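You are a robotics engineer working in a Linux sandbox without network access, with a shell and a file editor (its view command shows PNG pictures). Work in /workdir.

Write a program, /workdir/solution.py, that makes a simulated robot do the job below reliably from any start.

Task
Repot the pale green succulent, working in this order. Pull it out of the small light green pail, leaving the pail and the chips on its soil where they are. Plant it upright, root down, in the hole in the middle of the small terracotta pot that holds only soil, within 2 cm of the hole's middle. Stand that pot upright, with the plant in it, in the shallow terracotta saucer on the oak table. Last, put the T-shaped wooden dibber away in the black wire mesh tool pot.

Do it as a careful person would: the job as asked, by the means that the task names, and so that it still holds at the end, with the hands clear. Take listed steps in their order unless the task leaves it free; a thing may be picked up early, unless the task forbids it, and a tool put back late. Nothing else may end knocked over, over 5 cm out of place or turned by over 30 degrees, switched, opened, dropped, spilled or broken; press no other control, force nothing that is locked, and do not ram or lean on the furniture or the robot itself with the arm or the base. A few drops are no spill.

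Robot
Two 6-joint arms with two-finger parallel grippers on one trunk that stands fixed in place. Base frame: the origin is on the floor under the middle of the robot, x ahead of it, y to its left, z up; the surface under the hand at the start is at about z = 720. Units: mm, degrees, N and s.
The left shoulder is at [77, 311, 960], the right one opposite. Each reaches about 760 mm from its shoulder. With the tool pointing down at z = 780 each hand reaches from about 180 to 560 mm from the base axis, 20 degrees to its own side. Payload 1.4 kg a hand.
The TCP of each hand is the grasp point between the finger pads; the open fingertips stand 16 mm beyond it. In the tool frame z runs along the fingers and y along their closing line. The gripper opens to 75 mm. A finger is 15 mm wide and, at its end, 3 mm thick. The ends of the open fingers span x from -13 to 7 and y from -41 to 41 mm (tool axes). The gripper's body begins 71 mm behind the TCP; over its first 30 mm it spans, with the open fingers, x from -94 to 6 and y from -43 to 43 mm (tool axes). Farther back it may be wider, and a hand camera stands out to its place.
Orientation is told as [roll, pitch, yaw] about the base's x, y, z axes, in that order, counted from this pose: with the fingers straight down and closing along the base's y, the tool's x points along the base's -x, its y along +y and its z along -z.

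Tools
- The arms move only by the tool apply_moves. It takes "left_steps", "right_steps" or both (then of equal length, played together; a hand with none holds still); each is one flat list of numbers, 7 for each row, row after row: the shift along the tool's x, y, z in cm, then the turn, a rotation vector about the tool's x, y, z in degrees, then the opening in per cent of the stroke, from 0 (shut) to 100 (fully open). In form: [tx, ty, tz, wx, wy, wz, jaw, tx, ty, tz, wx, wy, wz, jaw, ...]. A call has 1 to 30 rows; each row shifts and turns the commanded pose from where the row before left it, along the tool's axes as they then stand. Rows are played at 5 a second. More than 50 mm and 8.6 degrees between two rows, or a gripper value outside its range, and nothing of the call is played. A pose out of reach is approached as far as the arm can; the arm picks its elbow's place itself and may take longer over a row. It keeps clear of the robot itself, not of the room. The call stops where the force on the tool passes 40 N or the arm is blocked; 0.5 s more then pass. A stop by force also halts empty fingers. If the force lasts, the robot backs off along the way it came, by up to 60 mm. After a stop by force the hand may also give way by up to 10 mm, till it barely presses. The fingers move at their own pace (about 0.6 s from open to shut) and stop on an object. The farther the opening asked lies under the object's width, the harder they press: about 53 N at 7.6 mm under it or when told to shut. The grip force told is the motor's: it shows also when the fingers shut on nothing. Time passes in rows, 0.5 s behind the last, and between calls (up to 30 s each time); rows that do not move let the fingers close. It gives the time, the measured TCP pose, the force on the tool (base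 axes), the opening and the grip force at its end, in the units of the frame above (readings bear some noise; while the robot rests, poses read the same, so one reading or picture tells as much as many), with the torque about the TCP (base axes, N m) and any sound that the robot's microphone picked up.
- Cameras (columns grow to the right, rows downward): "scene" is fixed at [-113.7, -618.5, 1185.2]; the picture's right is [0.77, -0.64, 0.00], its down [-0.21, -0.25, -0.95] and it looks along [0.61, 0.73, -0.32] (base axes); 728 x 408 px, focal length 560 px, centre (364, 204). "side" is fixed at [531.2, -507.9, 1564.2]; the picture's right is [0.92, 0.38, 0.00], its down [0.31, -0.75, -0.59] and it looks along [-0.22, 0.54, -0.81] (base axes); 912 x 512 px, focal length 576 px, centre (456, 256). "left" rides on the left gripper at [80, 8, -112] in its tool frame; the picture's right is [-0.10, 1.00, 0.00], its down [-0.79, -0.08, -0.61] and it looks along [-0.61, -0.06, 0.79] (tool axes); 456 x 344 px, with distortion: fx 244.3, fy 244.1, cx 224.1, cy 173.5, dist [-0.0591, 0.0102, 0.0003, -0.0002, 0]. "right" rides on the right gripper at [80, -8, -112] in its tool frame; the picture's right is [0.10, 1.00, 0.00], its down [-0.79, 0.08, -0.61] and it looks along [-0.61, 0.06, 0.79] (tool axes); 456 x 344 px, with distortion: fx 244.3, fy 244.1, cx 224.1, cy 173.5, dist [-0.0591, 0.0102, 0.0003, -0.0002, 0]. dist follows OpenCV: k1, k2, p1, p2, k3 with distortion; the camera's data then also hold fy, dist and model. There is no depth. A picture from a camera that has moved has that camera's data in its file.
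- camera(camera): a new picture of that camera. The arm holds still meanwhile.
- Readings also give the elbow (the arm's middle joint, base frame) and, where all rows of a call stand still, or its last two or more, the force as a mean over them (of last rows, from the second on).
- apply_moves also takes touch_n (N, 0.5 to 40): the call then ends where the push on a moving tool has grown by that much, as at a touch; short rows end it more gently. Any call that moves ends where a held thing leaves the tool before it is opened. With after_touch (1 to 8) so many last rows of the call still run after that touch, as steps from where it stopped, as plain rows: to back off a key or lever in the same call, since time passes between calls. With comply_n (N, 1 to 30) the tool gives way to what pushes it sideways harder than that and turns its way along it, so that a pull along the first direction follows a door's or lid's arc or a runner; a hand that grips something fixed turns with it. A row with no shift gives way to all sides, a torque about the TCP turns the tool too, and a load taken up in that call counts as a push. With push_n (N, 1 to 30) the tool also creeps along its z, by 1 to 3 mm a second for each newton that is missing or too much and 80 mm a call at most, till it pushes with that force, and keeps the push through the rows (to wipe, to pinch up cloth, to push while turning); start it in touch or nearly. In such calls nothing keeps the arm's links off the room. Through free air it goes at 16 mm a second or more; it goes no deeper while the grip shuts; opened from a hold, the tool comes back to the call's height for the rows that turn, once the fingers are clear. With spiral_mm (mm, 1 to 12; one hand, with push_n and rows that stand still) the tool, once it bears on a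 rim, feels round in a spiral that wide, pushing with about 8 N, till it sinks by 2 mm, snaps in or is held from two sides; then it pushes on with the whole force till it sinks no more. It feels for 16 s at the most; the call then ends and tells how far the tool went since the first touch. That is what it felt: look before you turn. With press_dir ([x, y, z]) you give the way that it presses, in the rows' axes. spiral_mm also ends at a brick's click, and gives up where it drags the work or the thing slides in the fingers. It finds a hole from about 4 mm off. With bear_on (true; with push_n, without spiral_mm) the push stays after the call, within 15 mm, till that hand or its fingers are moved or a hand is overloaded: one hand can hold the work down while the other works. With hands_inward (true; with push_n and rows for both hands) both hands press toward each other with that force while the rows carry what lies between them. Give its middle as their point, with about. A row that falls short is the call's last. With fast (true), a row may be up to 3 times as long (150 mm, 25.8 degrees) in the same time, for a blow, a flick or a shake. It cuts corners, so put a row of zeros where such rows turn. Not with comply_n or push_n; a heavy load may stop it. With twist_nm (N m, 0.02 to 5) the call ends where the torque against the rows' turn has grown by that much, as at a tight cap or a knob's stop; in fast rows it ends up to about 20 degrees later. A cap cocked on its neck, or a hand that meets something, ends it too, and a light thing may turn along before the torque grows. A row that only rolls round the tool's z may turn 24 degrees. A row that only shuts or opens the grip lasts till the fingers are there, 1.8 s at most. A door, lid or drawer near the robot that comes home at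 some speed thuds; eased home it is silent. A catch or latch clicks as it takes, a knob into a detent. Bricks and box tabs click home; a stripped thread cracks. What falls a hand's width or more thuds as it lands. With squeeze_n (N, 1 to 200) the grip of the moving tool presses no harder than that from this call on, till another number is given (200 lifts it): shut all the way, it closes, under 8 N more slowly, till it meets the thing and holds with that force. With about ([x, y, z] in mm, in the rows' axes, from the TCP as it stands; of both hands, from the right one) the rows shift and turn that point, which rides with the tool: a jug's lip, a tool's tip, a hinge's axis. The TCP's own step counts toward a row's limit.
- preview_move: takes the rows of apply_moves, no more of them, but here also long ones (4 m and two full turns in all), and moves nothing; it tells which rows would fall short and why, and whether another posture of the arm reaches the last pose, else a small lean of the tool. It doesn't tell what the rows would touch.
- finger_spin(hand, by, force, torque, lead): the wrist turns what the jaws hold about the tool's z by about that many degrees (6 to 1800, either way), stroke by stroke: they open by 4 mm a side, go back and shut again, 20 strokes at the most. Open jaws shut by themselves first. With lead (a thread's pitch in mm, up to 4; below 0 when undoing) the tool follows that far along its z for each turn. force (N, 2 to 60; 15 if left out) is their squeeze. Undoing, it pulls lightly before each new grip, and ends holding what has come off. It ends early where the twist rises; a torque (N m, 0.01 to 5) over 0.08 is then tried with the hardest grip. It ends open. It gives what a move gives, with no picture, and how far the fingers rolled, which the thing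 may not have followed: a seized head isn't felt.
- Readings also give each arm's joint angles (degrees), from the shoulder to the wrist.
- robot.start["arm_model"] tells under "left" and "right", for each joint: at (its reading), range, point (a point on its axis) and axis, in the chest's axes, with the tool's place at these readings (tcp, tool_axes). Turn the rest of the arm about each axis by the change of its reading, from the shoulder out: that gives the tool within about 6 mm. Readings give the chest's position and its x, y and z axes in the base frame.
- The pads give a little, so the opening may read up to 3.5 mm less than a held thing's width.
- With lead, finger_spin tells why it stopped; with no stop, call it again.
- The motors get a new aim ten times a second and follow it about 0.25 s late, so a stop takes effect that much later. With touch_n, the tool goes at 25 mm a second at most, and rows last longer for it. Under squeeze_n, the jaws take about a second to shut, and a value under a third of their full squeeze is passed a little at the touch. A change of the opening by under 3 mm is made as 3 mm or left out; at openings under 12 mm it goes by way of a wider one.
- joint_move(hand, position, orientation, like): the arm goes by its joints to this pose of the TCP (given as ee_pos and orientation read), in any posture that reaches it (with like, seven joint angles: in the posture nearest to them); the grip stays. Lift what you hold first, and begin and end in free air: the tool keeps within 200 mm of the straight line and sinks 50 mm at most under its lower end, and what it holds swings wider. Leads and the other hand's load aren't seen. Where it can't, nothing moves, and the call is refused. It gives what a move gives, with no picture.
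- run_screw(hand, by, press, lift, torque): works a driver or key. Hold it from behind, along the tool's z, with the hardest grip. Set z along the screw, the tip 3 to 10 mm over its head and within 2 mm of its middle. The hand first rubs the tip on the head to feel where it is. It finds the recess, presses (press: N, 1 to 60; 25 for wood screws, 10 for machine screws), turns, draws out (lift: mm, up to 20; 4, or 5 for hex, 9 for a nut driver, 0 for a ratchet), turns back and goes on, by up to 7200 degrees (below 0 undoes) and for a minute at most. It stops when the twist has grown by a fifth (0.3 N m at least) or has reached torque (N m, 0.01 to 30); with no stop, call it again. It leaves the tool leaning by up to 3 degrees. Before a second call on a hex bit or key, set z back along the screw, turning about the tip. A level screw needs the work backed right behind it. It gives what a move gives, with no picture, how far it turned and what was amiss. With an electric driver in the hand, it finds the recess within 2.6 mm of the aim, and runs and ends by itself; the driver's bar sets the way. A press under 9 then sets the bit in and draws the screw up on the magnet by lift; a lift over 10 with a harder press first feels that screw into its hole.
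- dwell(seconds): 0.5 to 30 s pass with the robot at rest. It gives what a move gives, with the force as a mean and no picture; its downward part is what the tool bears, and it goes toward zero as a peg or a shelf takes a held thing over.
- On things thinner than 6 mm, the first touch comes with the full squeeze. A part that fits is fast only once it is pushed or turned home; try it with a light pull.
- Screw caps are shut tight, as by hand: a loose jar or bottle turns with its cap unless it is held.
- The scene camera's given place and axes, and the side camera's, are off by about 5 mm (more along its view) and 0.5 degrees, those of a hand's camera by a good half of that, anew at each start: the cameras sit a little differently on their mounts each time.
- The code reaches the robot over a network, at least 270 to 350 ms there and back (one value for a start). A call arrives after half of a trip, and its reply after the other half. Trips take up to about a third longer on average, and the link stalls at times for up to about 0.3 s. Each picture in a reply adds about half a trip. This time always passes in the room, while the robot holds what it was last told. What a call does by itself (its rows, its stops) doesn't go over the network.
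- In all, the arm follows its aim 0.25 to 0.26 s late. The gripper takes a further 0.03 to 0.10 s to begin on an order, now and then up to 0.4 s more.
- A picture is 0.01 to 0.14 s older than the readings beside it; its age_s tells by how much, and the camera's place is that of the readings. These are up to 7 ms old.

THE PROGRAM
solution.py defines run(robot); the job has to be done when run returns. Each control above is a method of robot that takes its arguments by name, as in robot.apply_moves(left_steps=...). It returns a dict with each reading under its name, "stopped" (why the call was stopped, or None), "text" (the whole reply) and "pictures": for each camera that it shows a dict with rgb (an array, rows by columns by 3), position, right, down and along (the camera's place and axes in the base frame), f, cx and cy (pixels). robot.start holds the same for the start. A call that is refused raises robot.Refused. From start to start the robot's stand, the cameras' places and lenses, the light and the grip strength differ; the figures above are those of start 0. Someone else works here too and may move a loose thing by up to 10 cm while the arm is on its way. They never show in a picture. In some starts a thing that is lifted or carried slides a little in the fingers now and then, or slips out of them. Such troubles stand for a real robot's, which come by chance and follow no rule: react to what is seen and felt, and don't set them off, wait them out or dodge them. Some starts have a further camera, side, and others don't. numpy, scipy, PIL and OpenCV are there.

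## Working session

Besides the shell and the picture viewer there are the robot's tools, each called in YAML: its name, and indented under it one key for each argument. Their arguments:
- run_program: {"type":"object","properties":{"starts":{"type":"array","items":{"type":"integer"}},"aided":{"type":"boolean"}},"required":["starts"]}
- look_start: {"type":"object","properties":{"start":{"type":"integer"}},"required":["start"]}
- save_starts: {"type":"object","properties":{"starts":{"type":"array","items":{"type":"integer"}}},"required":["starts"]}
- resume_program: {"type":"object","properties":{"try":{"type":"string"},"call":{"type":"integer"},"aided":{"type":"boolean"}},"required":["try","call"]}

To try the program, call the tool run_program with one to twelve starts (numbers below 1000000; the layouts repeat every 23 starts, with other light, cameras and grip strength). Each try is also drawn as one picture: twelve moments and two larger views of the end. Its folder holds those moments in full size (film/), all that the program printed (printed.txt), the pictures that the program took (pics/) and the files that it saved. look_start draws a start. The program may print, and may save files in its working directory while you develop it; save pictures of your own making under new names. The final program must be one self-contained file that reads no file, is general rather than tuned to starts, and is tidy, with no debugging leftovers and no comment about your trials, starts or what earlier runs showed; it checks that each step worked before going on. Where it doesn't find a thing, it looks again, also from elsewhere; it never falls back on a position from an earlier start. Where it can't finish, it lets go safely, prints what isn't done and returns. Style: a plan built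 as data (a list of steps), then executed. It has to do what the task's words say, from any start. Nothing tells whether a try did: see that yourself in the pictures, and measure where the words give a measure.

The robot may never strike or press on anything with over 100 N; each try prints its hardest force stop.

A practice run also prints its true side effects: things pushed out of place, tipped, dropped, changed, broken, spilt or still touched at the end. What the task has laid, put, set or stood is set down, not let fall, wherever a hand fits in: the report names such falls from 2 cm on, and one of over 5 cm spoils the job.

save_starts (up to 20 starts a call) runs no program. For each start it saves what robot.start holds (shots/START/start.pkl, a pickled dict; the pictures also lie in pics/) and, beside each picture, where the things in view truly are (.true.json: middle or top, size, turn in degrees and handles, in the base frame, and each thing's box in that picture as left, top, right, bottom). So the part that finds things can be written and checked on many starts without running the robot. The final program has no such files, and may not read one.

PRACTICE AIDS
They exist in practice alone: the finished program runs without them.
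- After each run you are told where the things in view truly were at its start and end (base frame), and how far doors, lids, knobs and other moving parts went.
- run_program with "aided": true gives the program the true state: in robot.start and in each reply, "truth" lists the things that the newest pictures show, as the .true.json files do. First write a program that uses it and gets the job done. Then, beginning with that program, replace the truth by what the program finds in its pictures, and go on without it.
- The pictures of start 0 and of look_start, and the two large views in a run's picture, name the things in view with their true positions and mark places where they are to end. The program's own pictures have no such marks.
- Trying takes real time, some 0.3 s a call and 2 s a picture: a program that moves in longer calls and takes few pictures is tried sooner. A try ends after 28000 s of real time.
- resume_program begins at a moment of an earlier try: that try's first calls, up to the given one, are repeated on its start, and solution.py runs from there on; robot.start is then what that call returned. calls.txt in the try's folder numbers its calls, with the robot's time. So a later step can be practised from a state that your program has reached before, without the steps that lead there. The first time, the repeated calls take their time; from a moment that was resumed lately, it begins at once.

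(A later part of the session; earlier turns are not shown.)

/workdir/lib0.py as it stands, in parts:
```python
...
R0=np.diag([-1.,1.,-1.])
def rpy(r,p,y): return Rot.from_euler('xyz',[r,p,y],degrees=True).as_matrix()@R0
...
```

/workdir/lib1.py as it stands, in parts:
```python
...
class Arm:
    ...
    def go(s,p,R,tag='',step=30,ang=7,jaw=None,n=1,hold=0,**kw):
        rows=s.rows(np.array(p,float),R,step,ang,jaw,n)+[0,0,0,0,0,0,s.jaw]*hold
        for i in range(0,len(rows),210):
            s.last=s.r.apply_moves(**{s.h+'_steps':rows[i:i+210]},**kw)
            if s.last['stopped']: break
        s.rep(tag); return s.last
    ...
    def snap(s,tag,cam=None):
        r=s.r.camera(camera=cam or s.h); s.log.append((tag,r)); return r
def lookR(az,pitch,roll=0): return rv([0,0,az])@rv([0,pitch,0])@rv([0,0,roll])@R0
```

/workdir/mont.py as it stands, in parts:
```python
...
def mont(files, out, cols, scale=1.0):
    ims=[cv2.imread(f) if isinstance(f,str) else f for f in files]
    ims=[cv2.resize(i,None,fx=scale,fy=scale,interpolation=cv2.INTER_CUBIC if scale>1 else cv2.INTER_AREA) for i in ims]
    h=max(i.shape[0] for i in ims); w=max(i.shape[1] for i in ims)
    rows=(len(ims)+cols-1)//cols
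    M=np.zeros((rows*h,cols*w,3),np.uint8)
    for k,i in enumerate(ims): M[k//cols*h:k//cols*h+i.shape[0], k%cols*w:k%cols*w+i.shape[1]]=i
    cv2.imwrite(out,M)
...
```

View /workdir/tmp/m1.png

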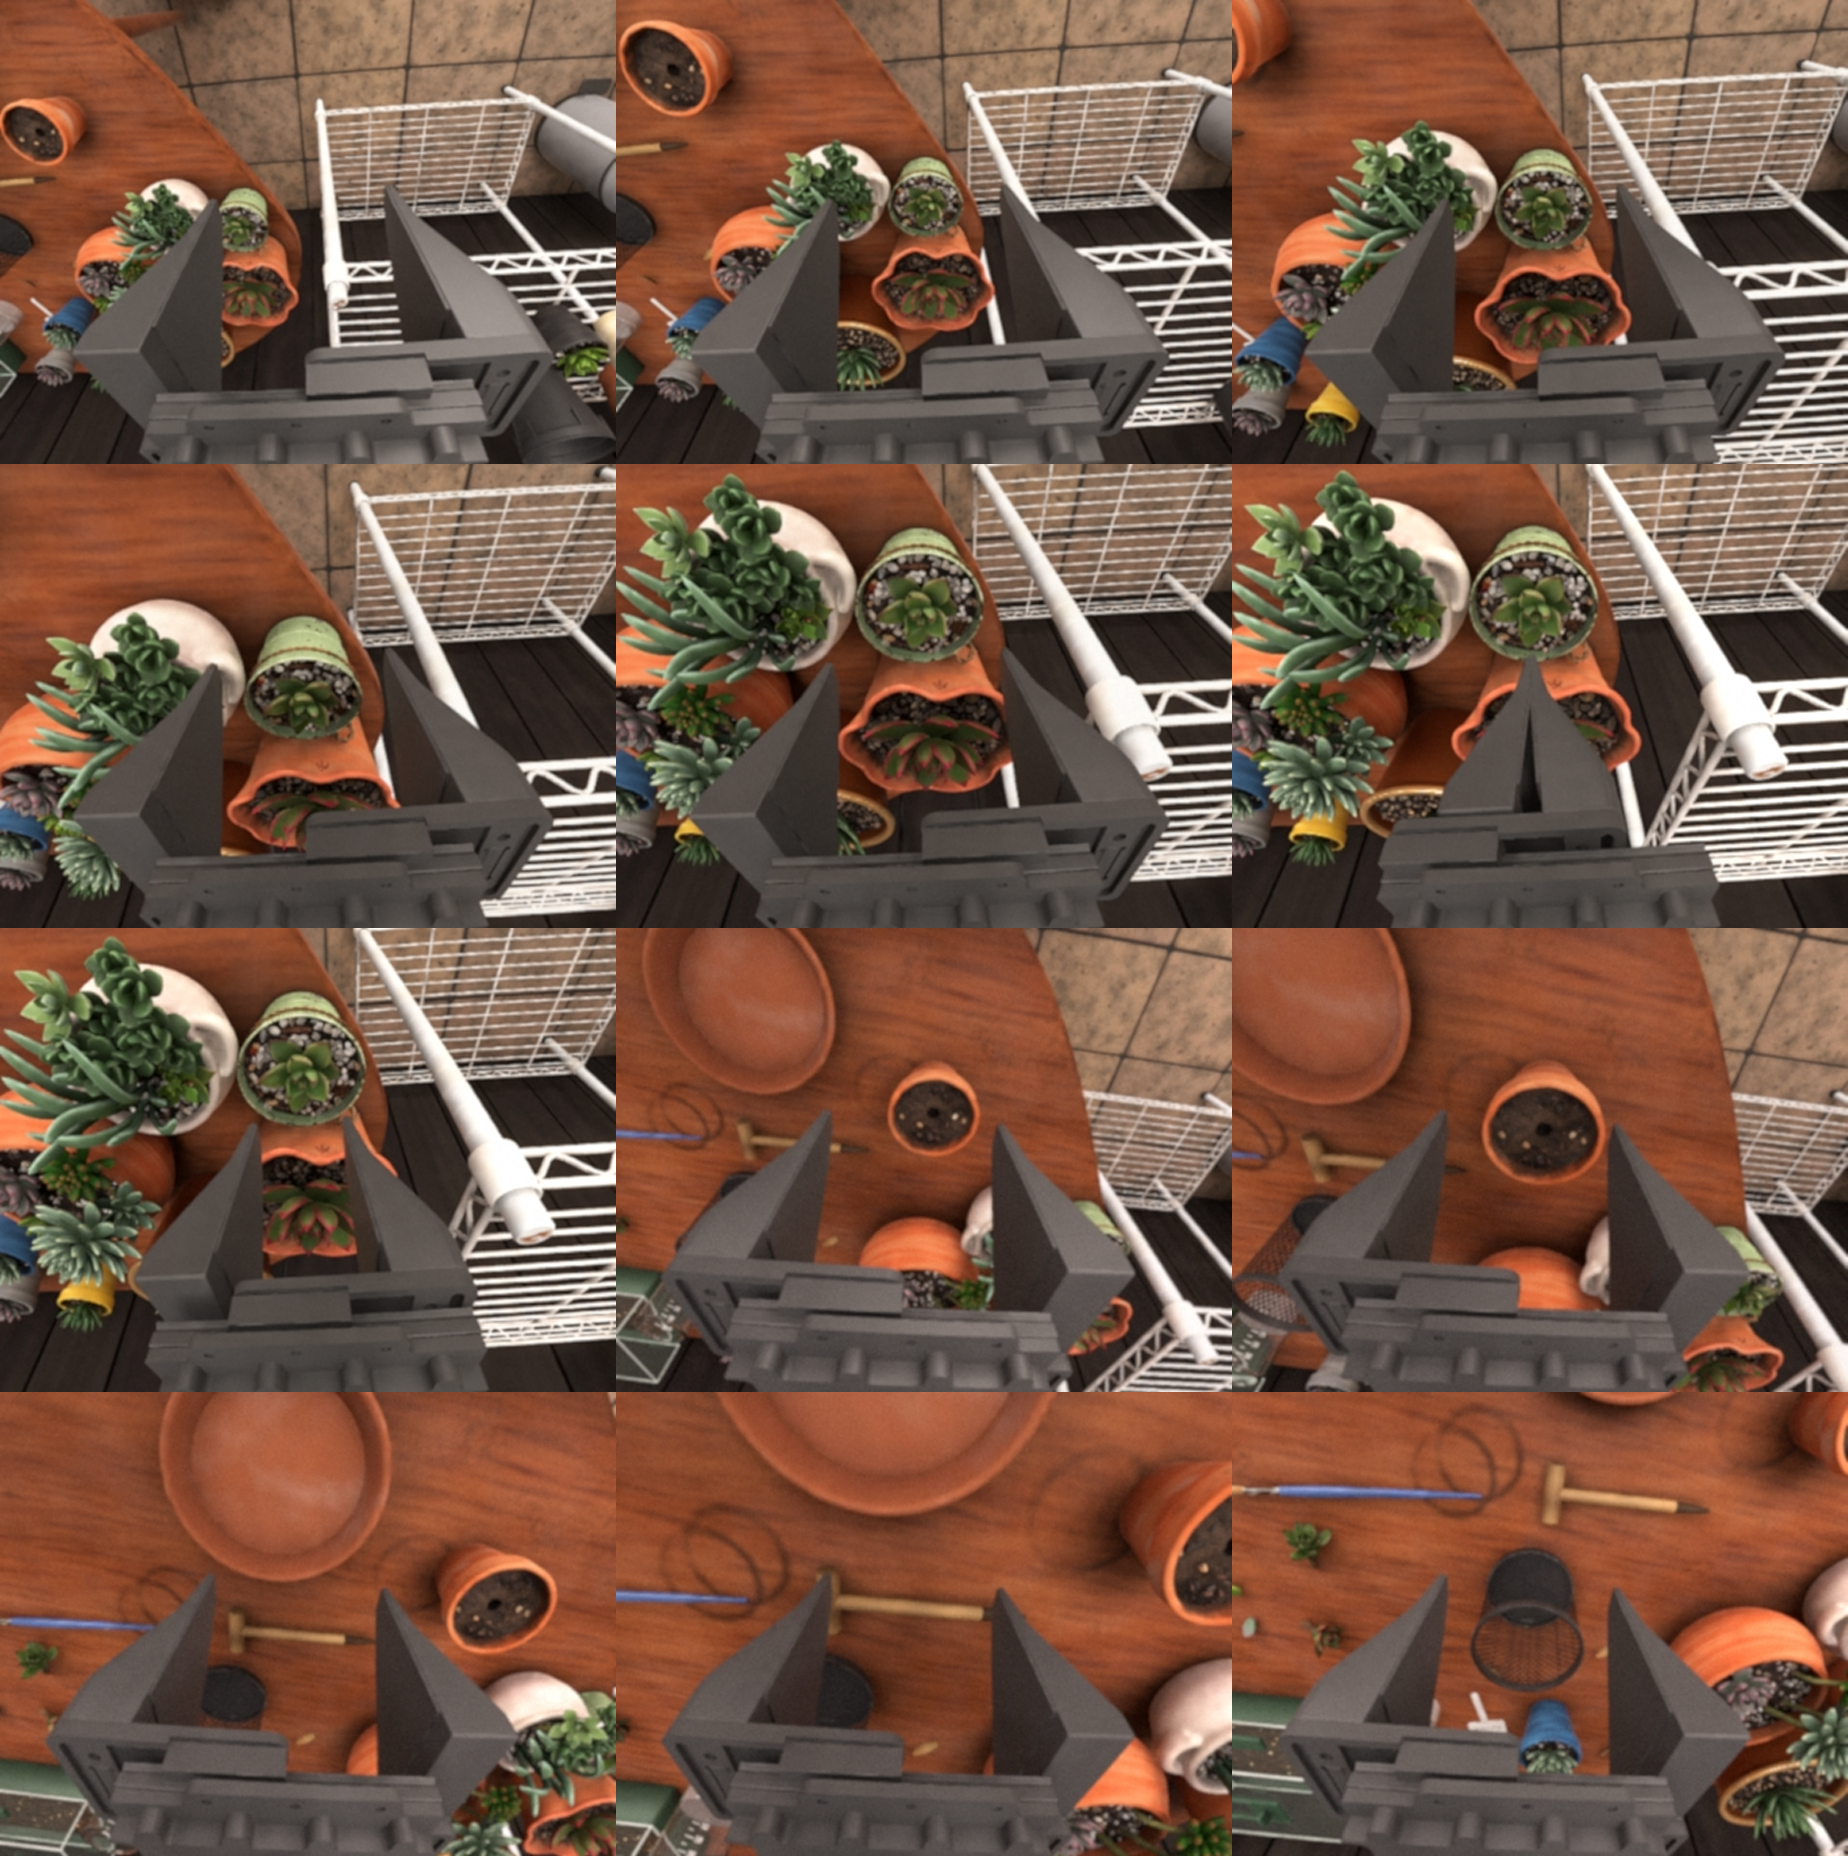

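```bash
cd /workdir; cat > camlib.py <<'E'
import numpy as np, cv2, pickle
from lib0 import *
def camR(c): return np.array([c['right'],c['down'],c['along']]).T
def proj(c,P,pos=None,R=None):
    pos=np.array(c['position']) if pos is None else pos; R=camR(c) if R is None else R
    X=(np.atleast_2d(P)-pos)@R; x=X[:,0]/X[:,2]; y=X[:,1]/X[:,2]
    k1,k2,p1,p2,k3=c.get('dist',np.zeros(5)); r2=x*x+y*y; g=1+k1*r2+k2*r2*r2+k3*r2**3
    xd=x*g+2*p1*x*y+p2*(r2+2*x*x); yd=y*g+p1*(r2+2*y*y)+2*p2*x*y
    return np.c_[c['f']*xd+c['cx'],c.get('fy',c['f'])*yd+c['cy']]
def circ(x,y,z,r,n=90):
    a=np.linspace(0,2*np.pi,n); return np.c_[x+r*np.cos(a),y+r*np.sin(a),np.full(n,float(z))]
def draw(im,uv,s,col=(0,255,255),closed=False):
    if np.abs(uv).max()<5000: cv2.polylines(im,[np.round(((uv+.5)*s-.5)*8).astype(np.int32)],closed,col,1,cv2.LINE_AA,3)
def big(c,s): return cv2.resize(np.ascontiguousarray(c['rgb'][...,::-1]),None,fx=s,fy=s,interpolation=cv2.INTER_CUBIC)
E
cat > t1.py <<'E'
from camlib import *; from mont import mont
L=pickle.load(open('runs/003_start2/log.pkl','rb'))
out=[]
for tag,r in L:
    if tag not in ('b','e','e0','g','h','l'): continue
    h=list(r['pictures'])[0]; c=r['pictures'][h]; s=1.35; im=big(c,s)
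    for x,y,z,rr in [(500,200,784,38),(350,0,786,36),(290,-160,748,75),(520,-200,818,40),(520,-200,720,38)]: draw(im,proj(c,circ(x,y,z,rr)),s)
    p=np.array(r[h+'_ee_pos']); R=rpy(*r[h+'_orientation']); w=r[h+'_gripper_width']/2
    for sg in (-1,1): draw(im,proj(c,p+np.array([[-13,sg*w,16],[7,sg*w,16],[7,sg*w,-50]])@R.T),s,(0,255,0))
    print(tag,R.T@(c['position']-p),(R.T@camR(c)).round(3).tolist())
    out.append(im)
mont(out,'tmp/m1.png',3)
E
python3 t1.py
```

```text
Traceback (most recent call last):
  File "/workdir/t1.py", line 8, in <module>
    p=np.array(r[h+'_ee_pos']); R=rpy(*r[h+'_orientation']); w=r[h+'_gripper_width']/2
               ~^^^^^^^^^^^^^
KeyError: 'left_ee_pos'
```

View /workdir/tmp/m1.png

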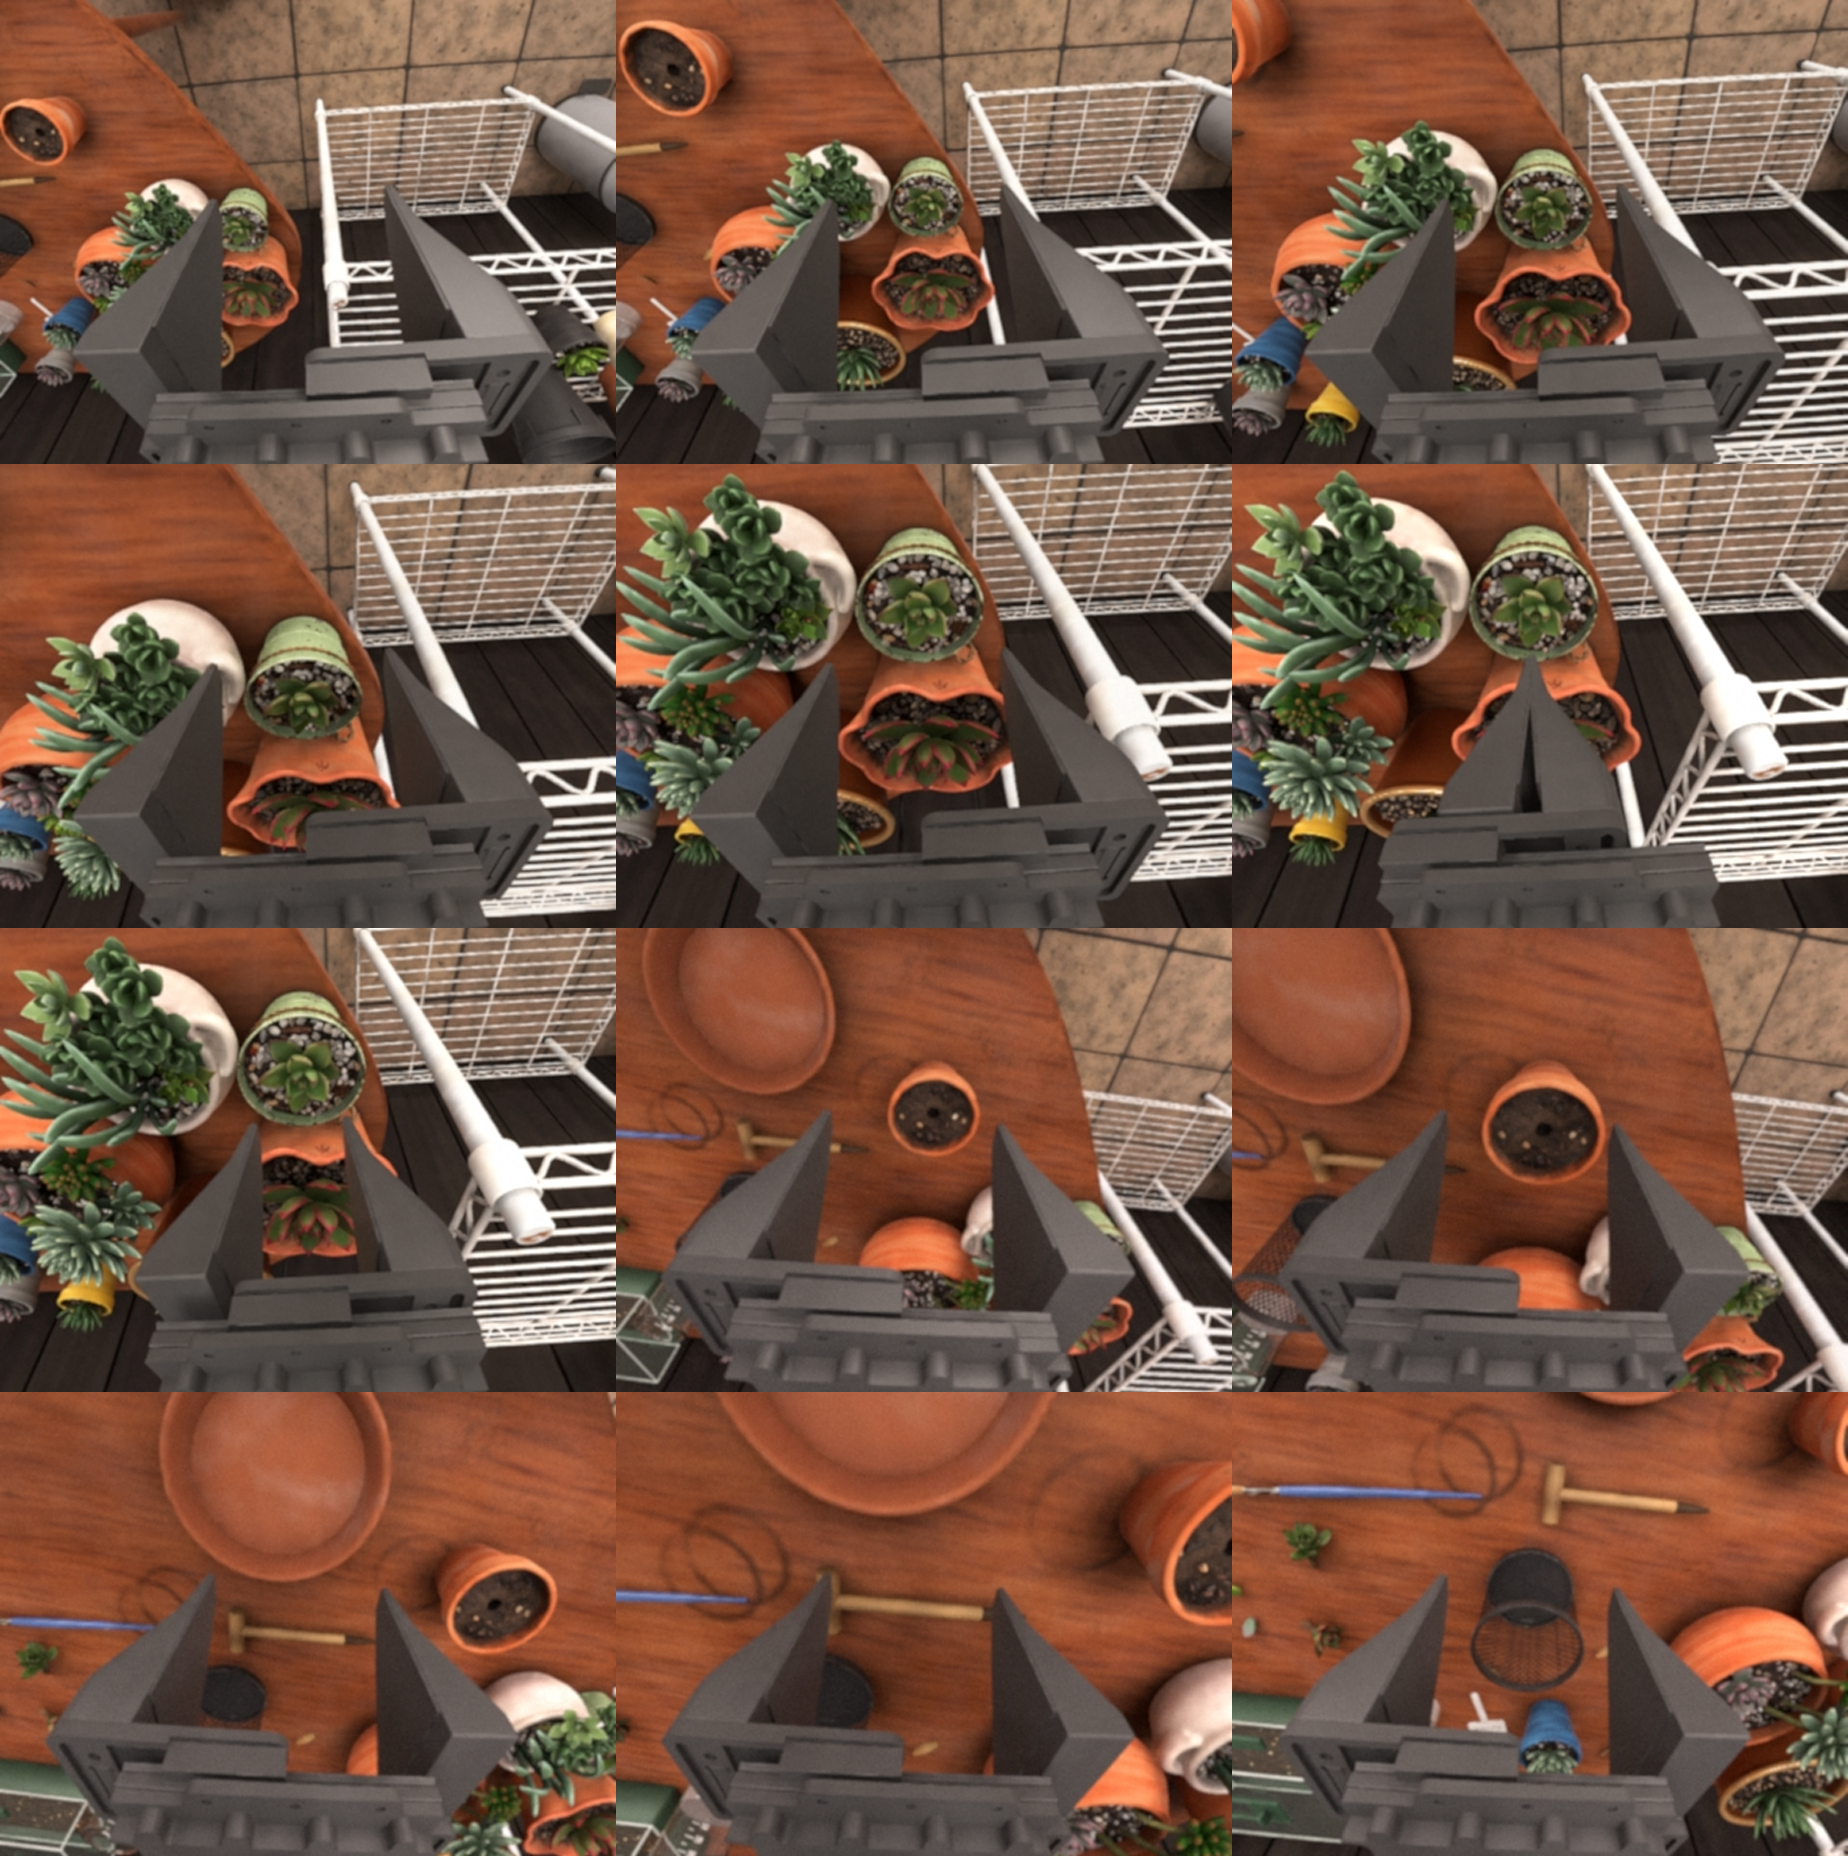

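```bash
cd /workdir; rm tmp/m1.png; cat > t1.py <<'E'
from camlib import *; from mont import mont
np.set_printoptions(precision=3,suppress=True,linewidth=200)
for s in (0,1,2,3,4):
  d=pickle.load(open(f'shots/{s}/start.pkl','rb'))
  for h in ('left','right'):
    c=d['pictures'][h]; p=np.array(d[h+'_ee_pos']); R=rpy(*d[h+'_orientation'])
    print(s,h,R.T@(c['position']-p),(R.T@camR(c)).T.ravel(),c['f'],c['cx'],c['cy'],c['dist'][:2])
d=pickle.load(open(f'shots/2/start.pkl','rb'))
L=pickle.load(open('runs/003_start2/log.pkl','rb'))
print(L[0][1].keys(),L[0][1]['text'])
out=[]
for tag,r in L:
    if tag not in ('b','e','e0','g','h','l'): continue
    h=list(r['pictures'])[0]; c=r['pictures'][h]; s=1.2; im=big(c,s)
    for x,y,z,rr in [(500,200,784,38),(350,0,786,36),(290,-160,748,75),(520,-200,818,40),(520,-200,720,38)]: draw(im,proj(c,circ(x,y,z,rr)),s)
    p=np.array(d[h+'_ee_pos']); R=rpy(*d[h+'_orientation']); w=0 if tag=='e0' else 37.5
    for sg in (-1,1): draw(im,proj(d['pictures'][h],p+np.array([[-13,sg*w,16],[7,sg*w,16],[7,sg*w,-50]])@R.T),s,(0,255,0))
    out.append(im)
mont(out,'tmp/m1.png',3)
E
python3 t1.py
```

```text
0 left [  80.593    8.11  -111.562] [-0.097  0.995  0.    -0.788 -0.076 -0.612 -0.609 -0.059  0.791] 244.3 224.1 173.5 [-0.059  0.01 ]
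0 right [  80.53    -7.564 -111.637] [ 0.098  0.995  0.001 -0.787  0.079 -0.611 -0.609  0.059  0.791] 244.3 224.1 173.5 [-0.059  0.01 ]
1 left [  79.681    8.079 -111.493] [-0.098  0.995  0.    -0.788 -0.077 -0.611 -0.608 -0.06   0.791] 244.3 224.1 173.5 [-0.059  0.01 ]
1 right [  79.48    -7.371 -111.987] [ 0.097  0.995 -0.    -0.788  0.077 -0.61  -0.608  0.06   0.792] 244.3 224.1 173.5 [-0.059  0.01 ]
2 left [  80.27     7.248 -111.651] [-0.097  0.995  0.    -0.787 -0.077 -0.613 -0.61  -0.06   0.79 ] 244.3 224.1 173.5 [-0.059  0.01 ]
2 right [  79.642   -8.364 -111.814] [ 0.099  0.995  0.001 -0.787  0.079 -0.612 -0.609  0.06   0.791] 244.3 224.1 173.5 [-0.059  0.01 ]
3 left [  80.36     8.281 -111.367] [-0.099  0.995 -0.001 -0.787 -0.079 -0.612 -0.609 -0.06   0.791] 244.3 224.1 173.5 [-0.059  0.01 ]
3 right [  80.41    -7.68  -111.716] [ 0.097  0.995 -0.    -0.786  0.077 -0.613 -0.61   0.06   0.79 ] 244.3 224.1 173.5 [-0.059  0.01 ]
4 left [  80.574    7.306 -111.309] [-0.099  0.995 -0.001 -0.787 -0.079 -0.612 -0.609 -0.061  0.791] 244.3 224.1 173.5 [-0.059  0.01 ]
4 right [  80.686   -8.167 -111.476] [ 0.097  0.995  0.001 -0.787  0.077 -0.612 -0.609  0.059  0.791] 244.3 224.1 173.5 [-0.059  0.01 ]
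dict_keys(['stopped', 'text', 'taken', 'truth', 'pictures']) taken
```

View /workdir/tmp/m1.png

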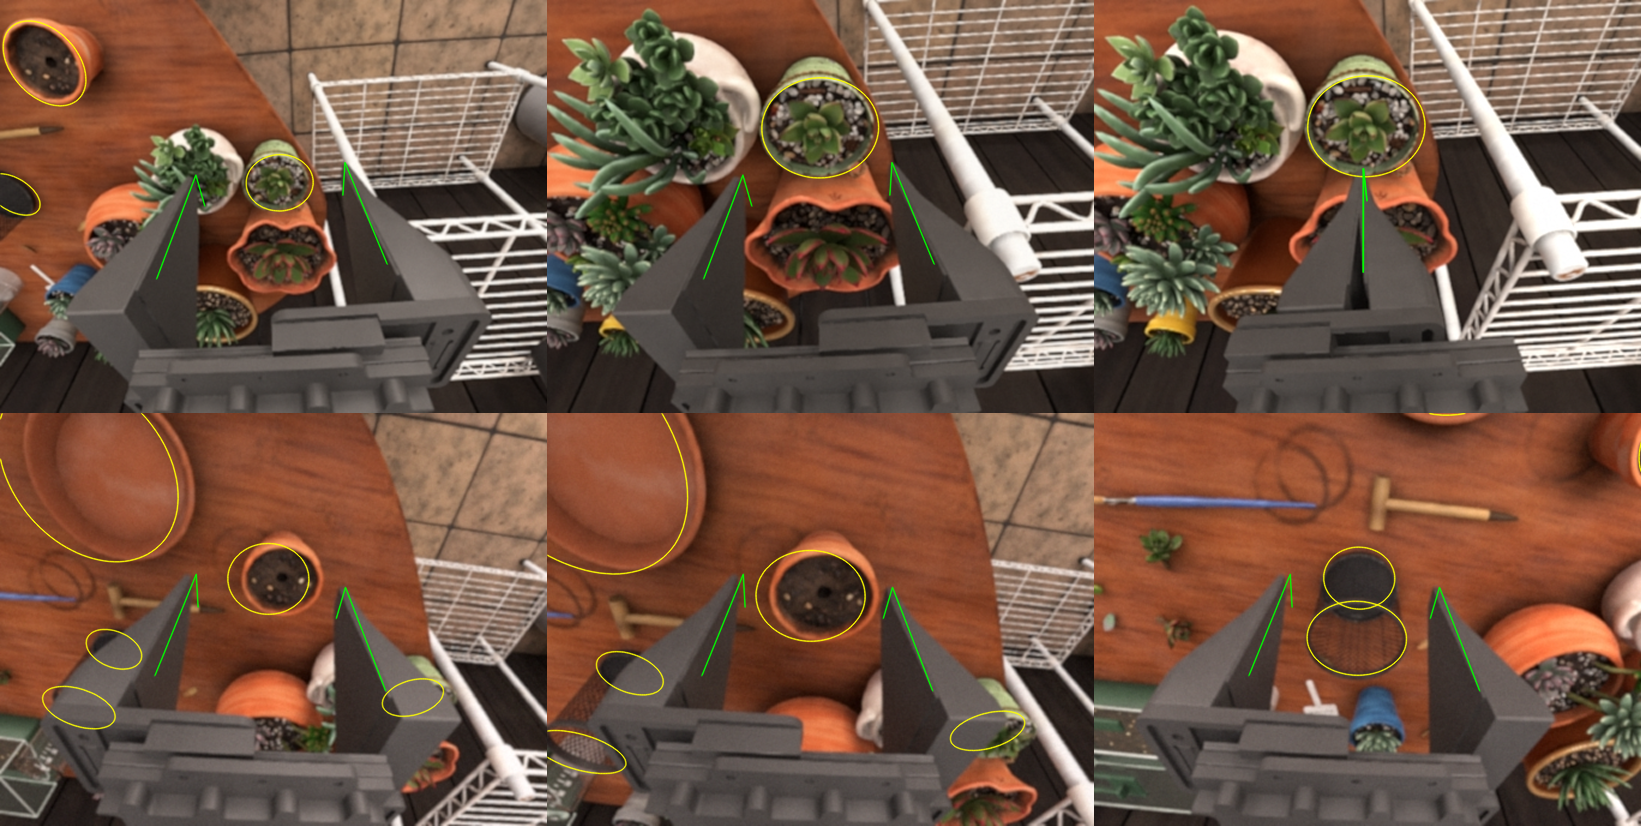

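```bash
cd /workdir
cat > t2.py <<'E'
from camlib import *; from mont import mont
L=dict(pickle.load(open('runs/003_start2/log.pkl','rb')))
def crop(t,x,y,w=64,s=4.8):
    c=list(L[t]['pictures'].values())[0]; return cv2.resize(np.ascontiguousarray(c['rgb'][y-w:y+w,x-w:x+w,::-1]),None,fx=s,fy=s,interpolation=cv2.INTER_CUBIC)
mont([crop('e',226,100),crop('d',226,165),crop('h',230,142),crop('l',220,168),crop('l',290,80,72,4.26),crop('e0',226,190)],'tmp/m1.png',3)
E
python3 t2.py
```

```text
(no output)
```

View /workdir/tmp/m1.png

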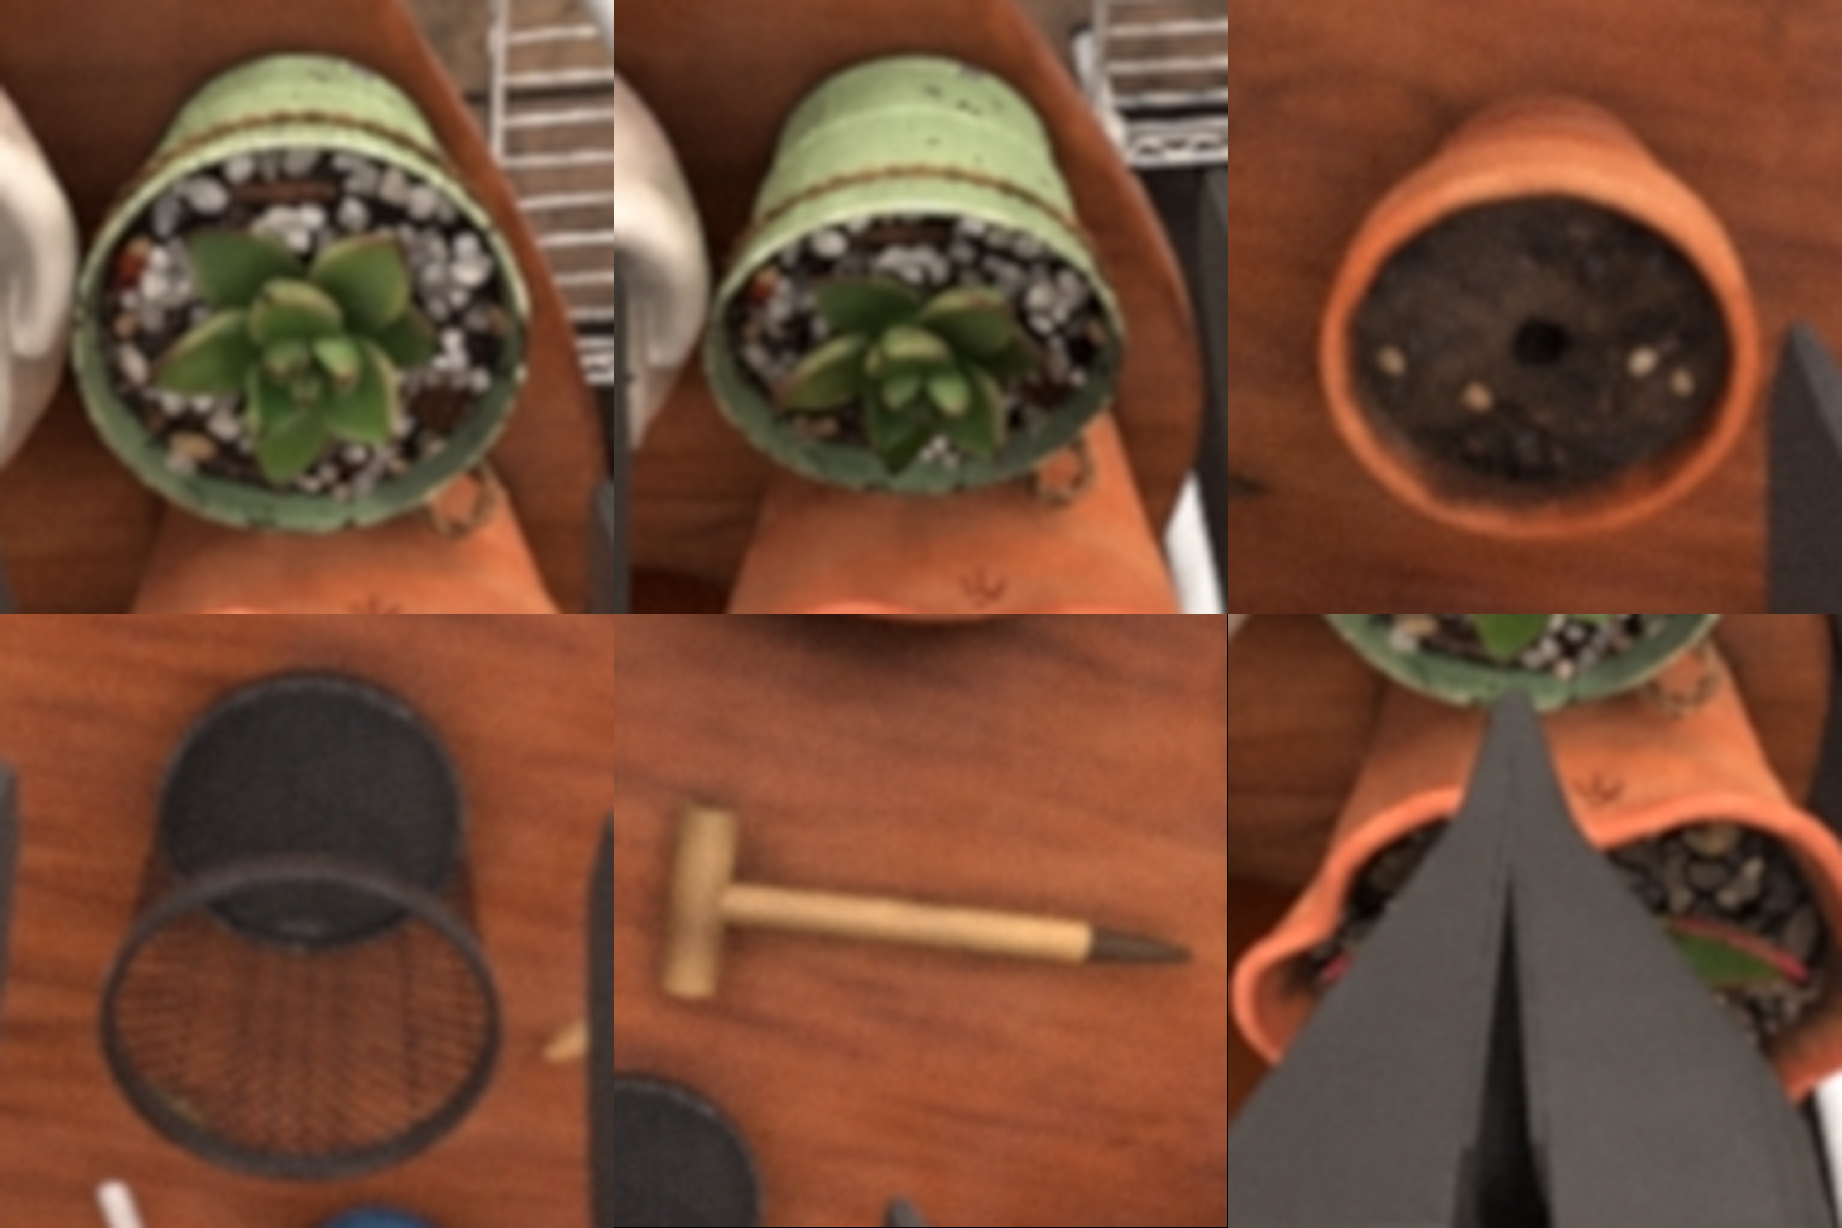

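```bash
cd /workdir; sed -i 's/r=s.r.camera(camera=cam or s.h); s.log.append((tag,r)); return r/r=s.r.camera(camera=cam or s.h); r["read"]={k:v for k,v in s.last.items() if k not in ("pictures","truth")}; s.log.append((tag,r)); return r/' lib1.py
cat > body.py <<'E'
def run(robot):
    T={t['name']:t for t in robot.start['truth']}
    L=Arm(robot,'left'); R=Arm(robot,'right')
    pot=np.array(T['small terracotta pot']['centre']); pail=pot+[150,200,0]
    rng=np.random.default_rng(int(abs(L.cp[0]*100)))
    def az(a,p): return np.degrees(np.arctan2(p[1]-(300 if a is L else -300),p[0]-60))
    def v(a,tag,p,pitch,roll=0,jaw=100):
        a.go(p,lookR(az(a,p),pitch,roll),tag,jaw=jaw,hold=2); a.snap(tag)
    R.snap('start')
    v(R,'s1',[330,-200,1000],-10,jaw=0); v(R,'s2',[330,-60,1000],-15,jaw=0); v(R,'s3',[400,-200,980],0,jaw=0)
    v(R,'s4',[400,-100,960],0,-40); v(R,'s5',[400,-130,960],-20,40);v(R,'s6',[390,-150,940],10,-60)
    v(R,'pot1',[pot[0]-20,pot[1]-20,900],0); v(R,'pot2',[pot[0]-15,pot[1]-15,835],0)
    v(R,'sau1',[pot[0]-40,pot[1]-150,900],0); v(R,'sau2',[pot[0]-50,pot[1]-155,830],0)
    v(R,'dib1',[pot[0]+60,pot[1]-150,900],0); v(R,'dib2',[pot[0]+60,pot[1]-160,870],0,-90)
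    v(R,'mesh1',[pot[0]+130,pot[1]-200,920],-15); v(R,'mesh2',[pot[0]+150,pot[1]-200,900],-45)
    R.go([280,-330,1000],R0,'park')
    v(L,'l1',[330,330,1000],-10,jaw=0); v(L,'l2',[340,150,1000],-10,jaw=0); v(L,'l3',[340,0,1000],-10,jaw=0)
    v(L,'pail1',[pail[0]-60,pail[1]+10,930],-10); v(L,'pail2',[pail[0]-20,pail[1]+5,860],-10); v(L,'pail3',[pail[0]-10,pail[1]+5,832],-10,jaw=80)
    v(L,'pail4',[pail[0]-10,pail[1]+5,900],-10,-45)
    L.go([pail[0]-90,pail[1]-10,930],lookR(-20,-10),'via')
    v(L,'lpot1',[pot[0]-30,pot[1]+30,930],-10); v(L,'lpot2',[pot[0]-5,pot[1]+5,840],-10,jaw=50);v(L,'lpot3',[pot[0]-5,pot[1]+5,815],-10,jaw=50)
    v(L,'lpot4',[pot[0]-25,pot[1]-5,900],0,30)
    pickle.dump(R.log+L.log,open('log.pkl','wb'))
E
cat lib0.py lib1.py body.py > solution.py
```

```text
(no output)
```

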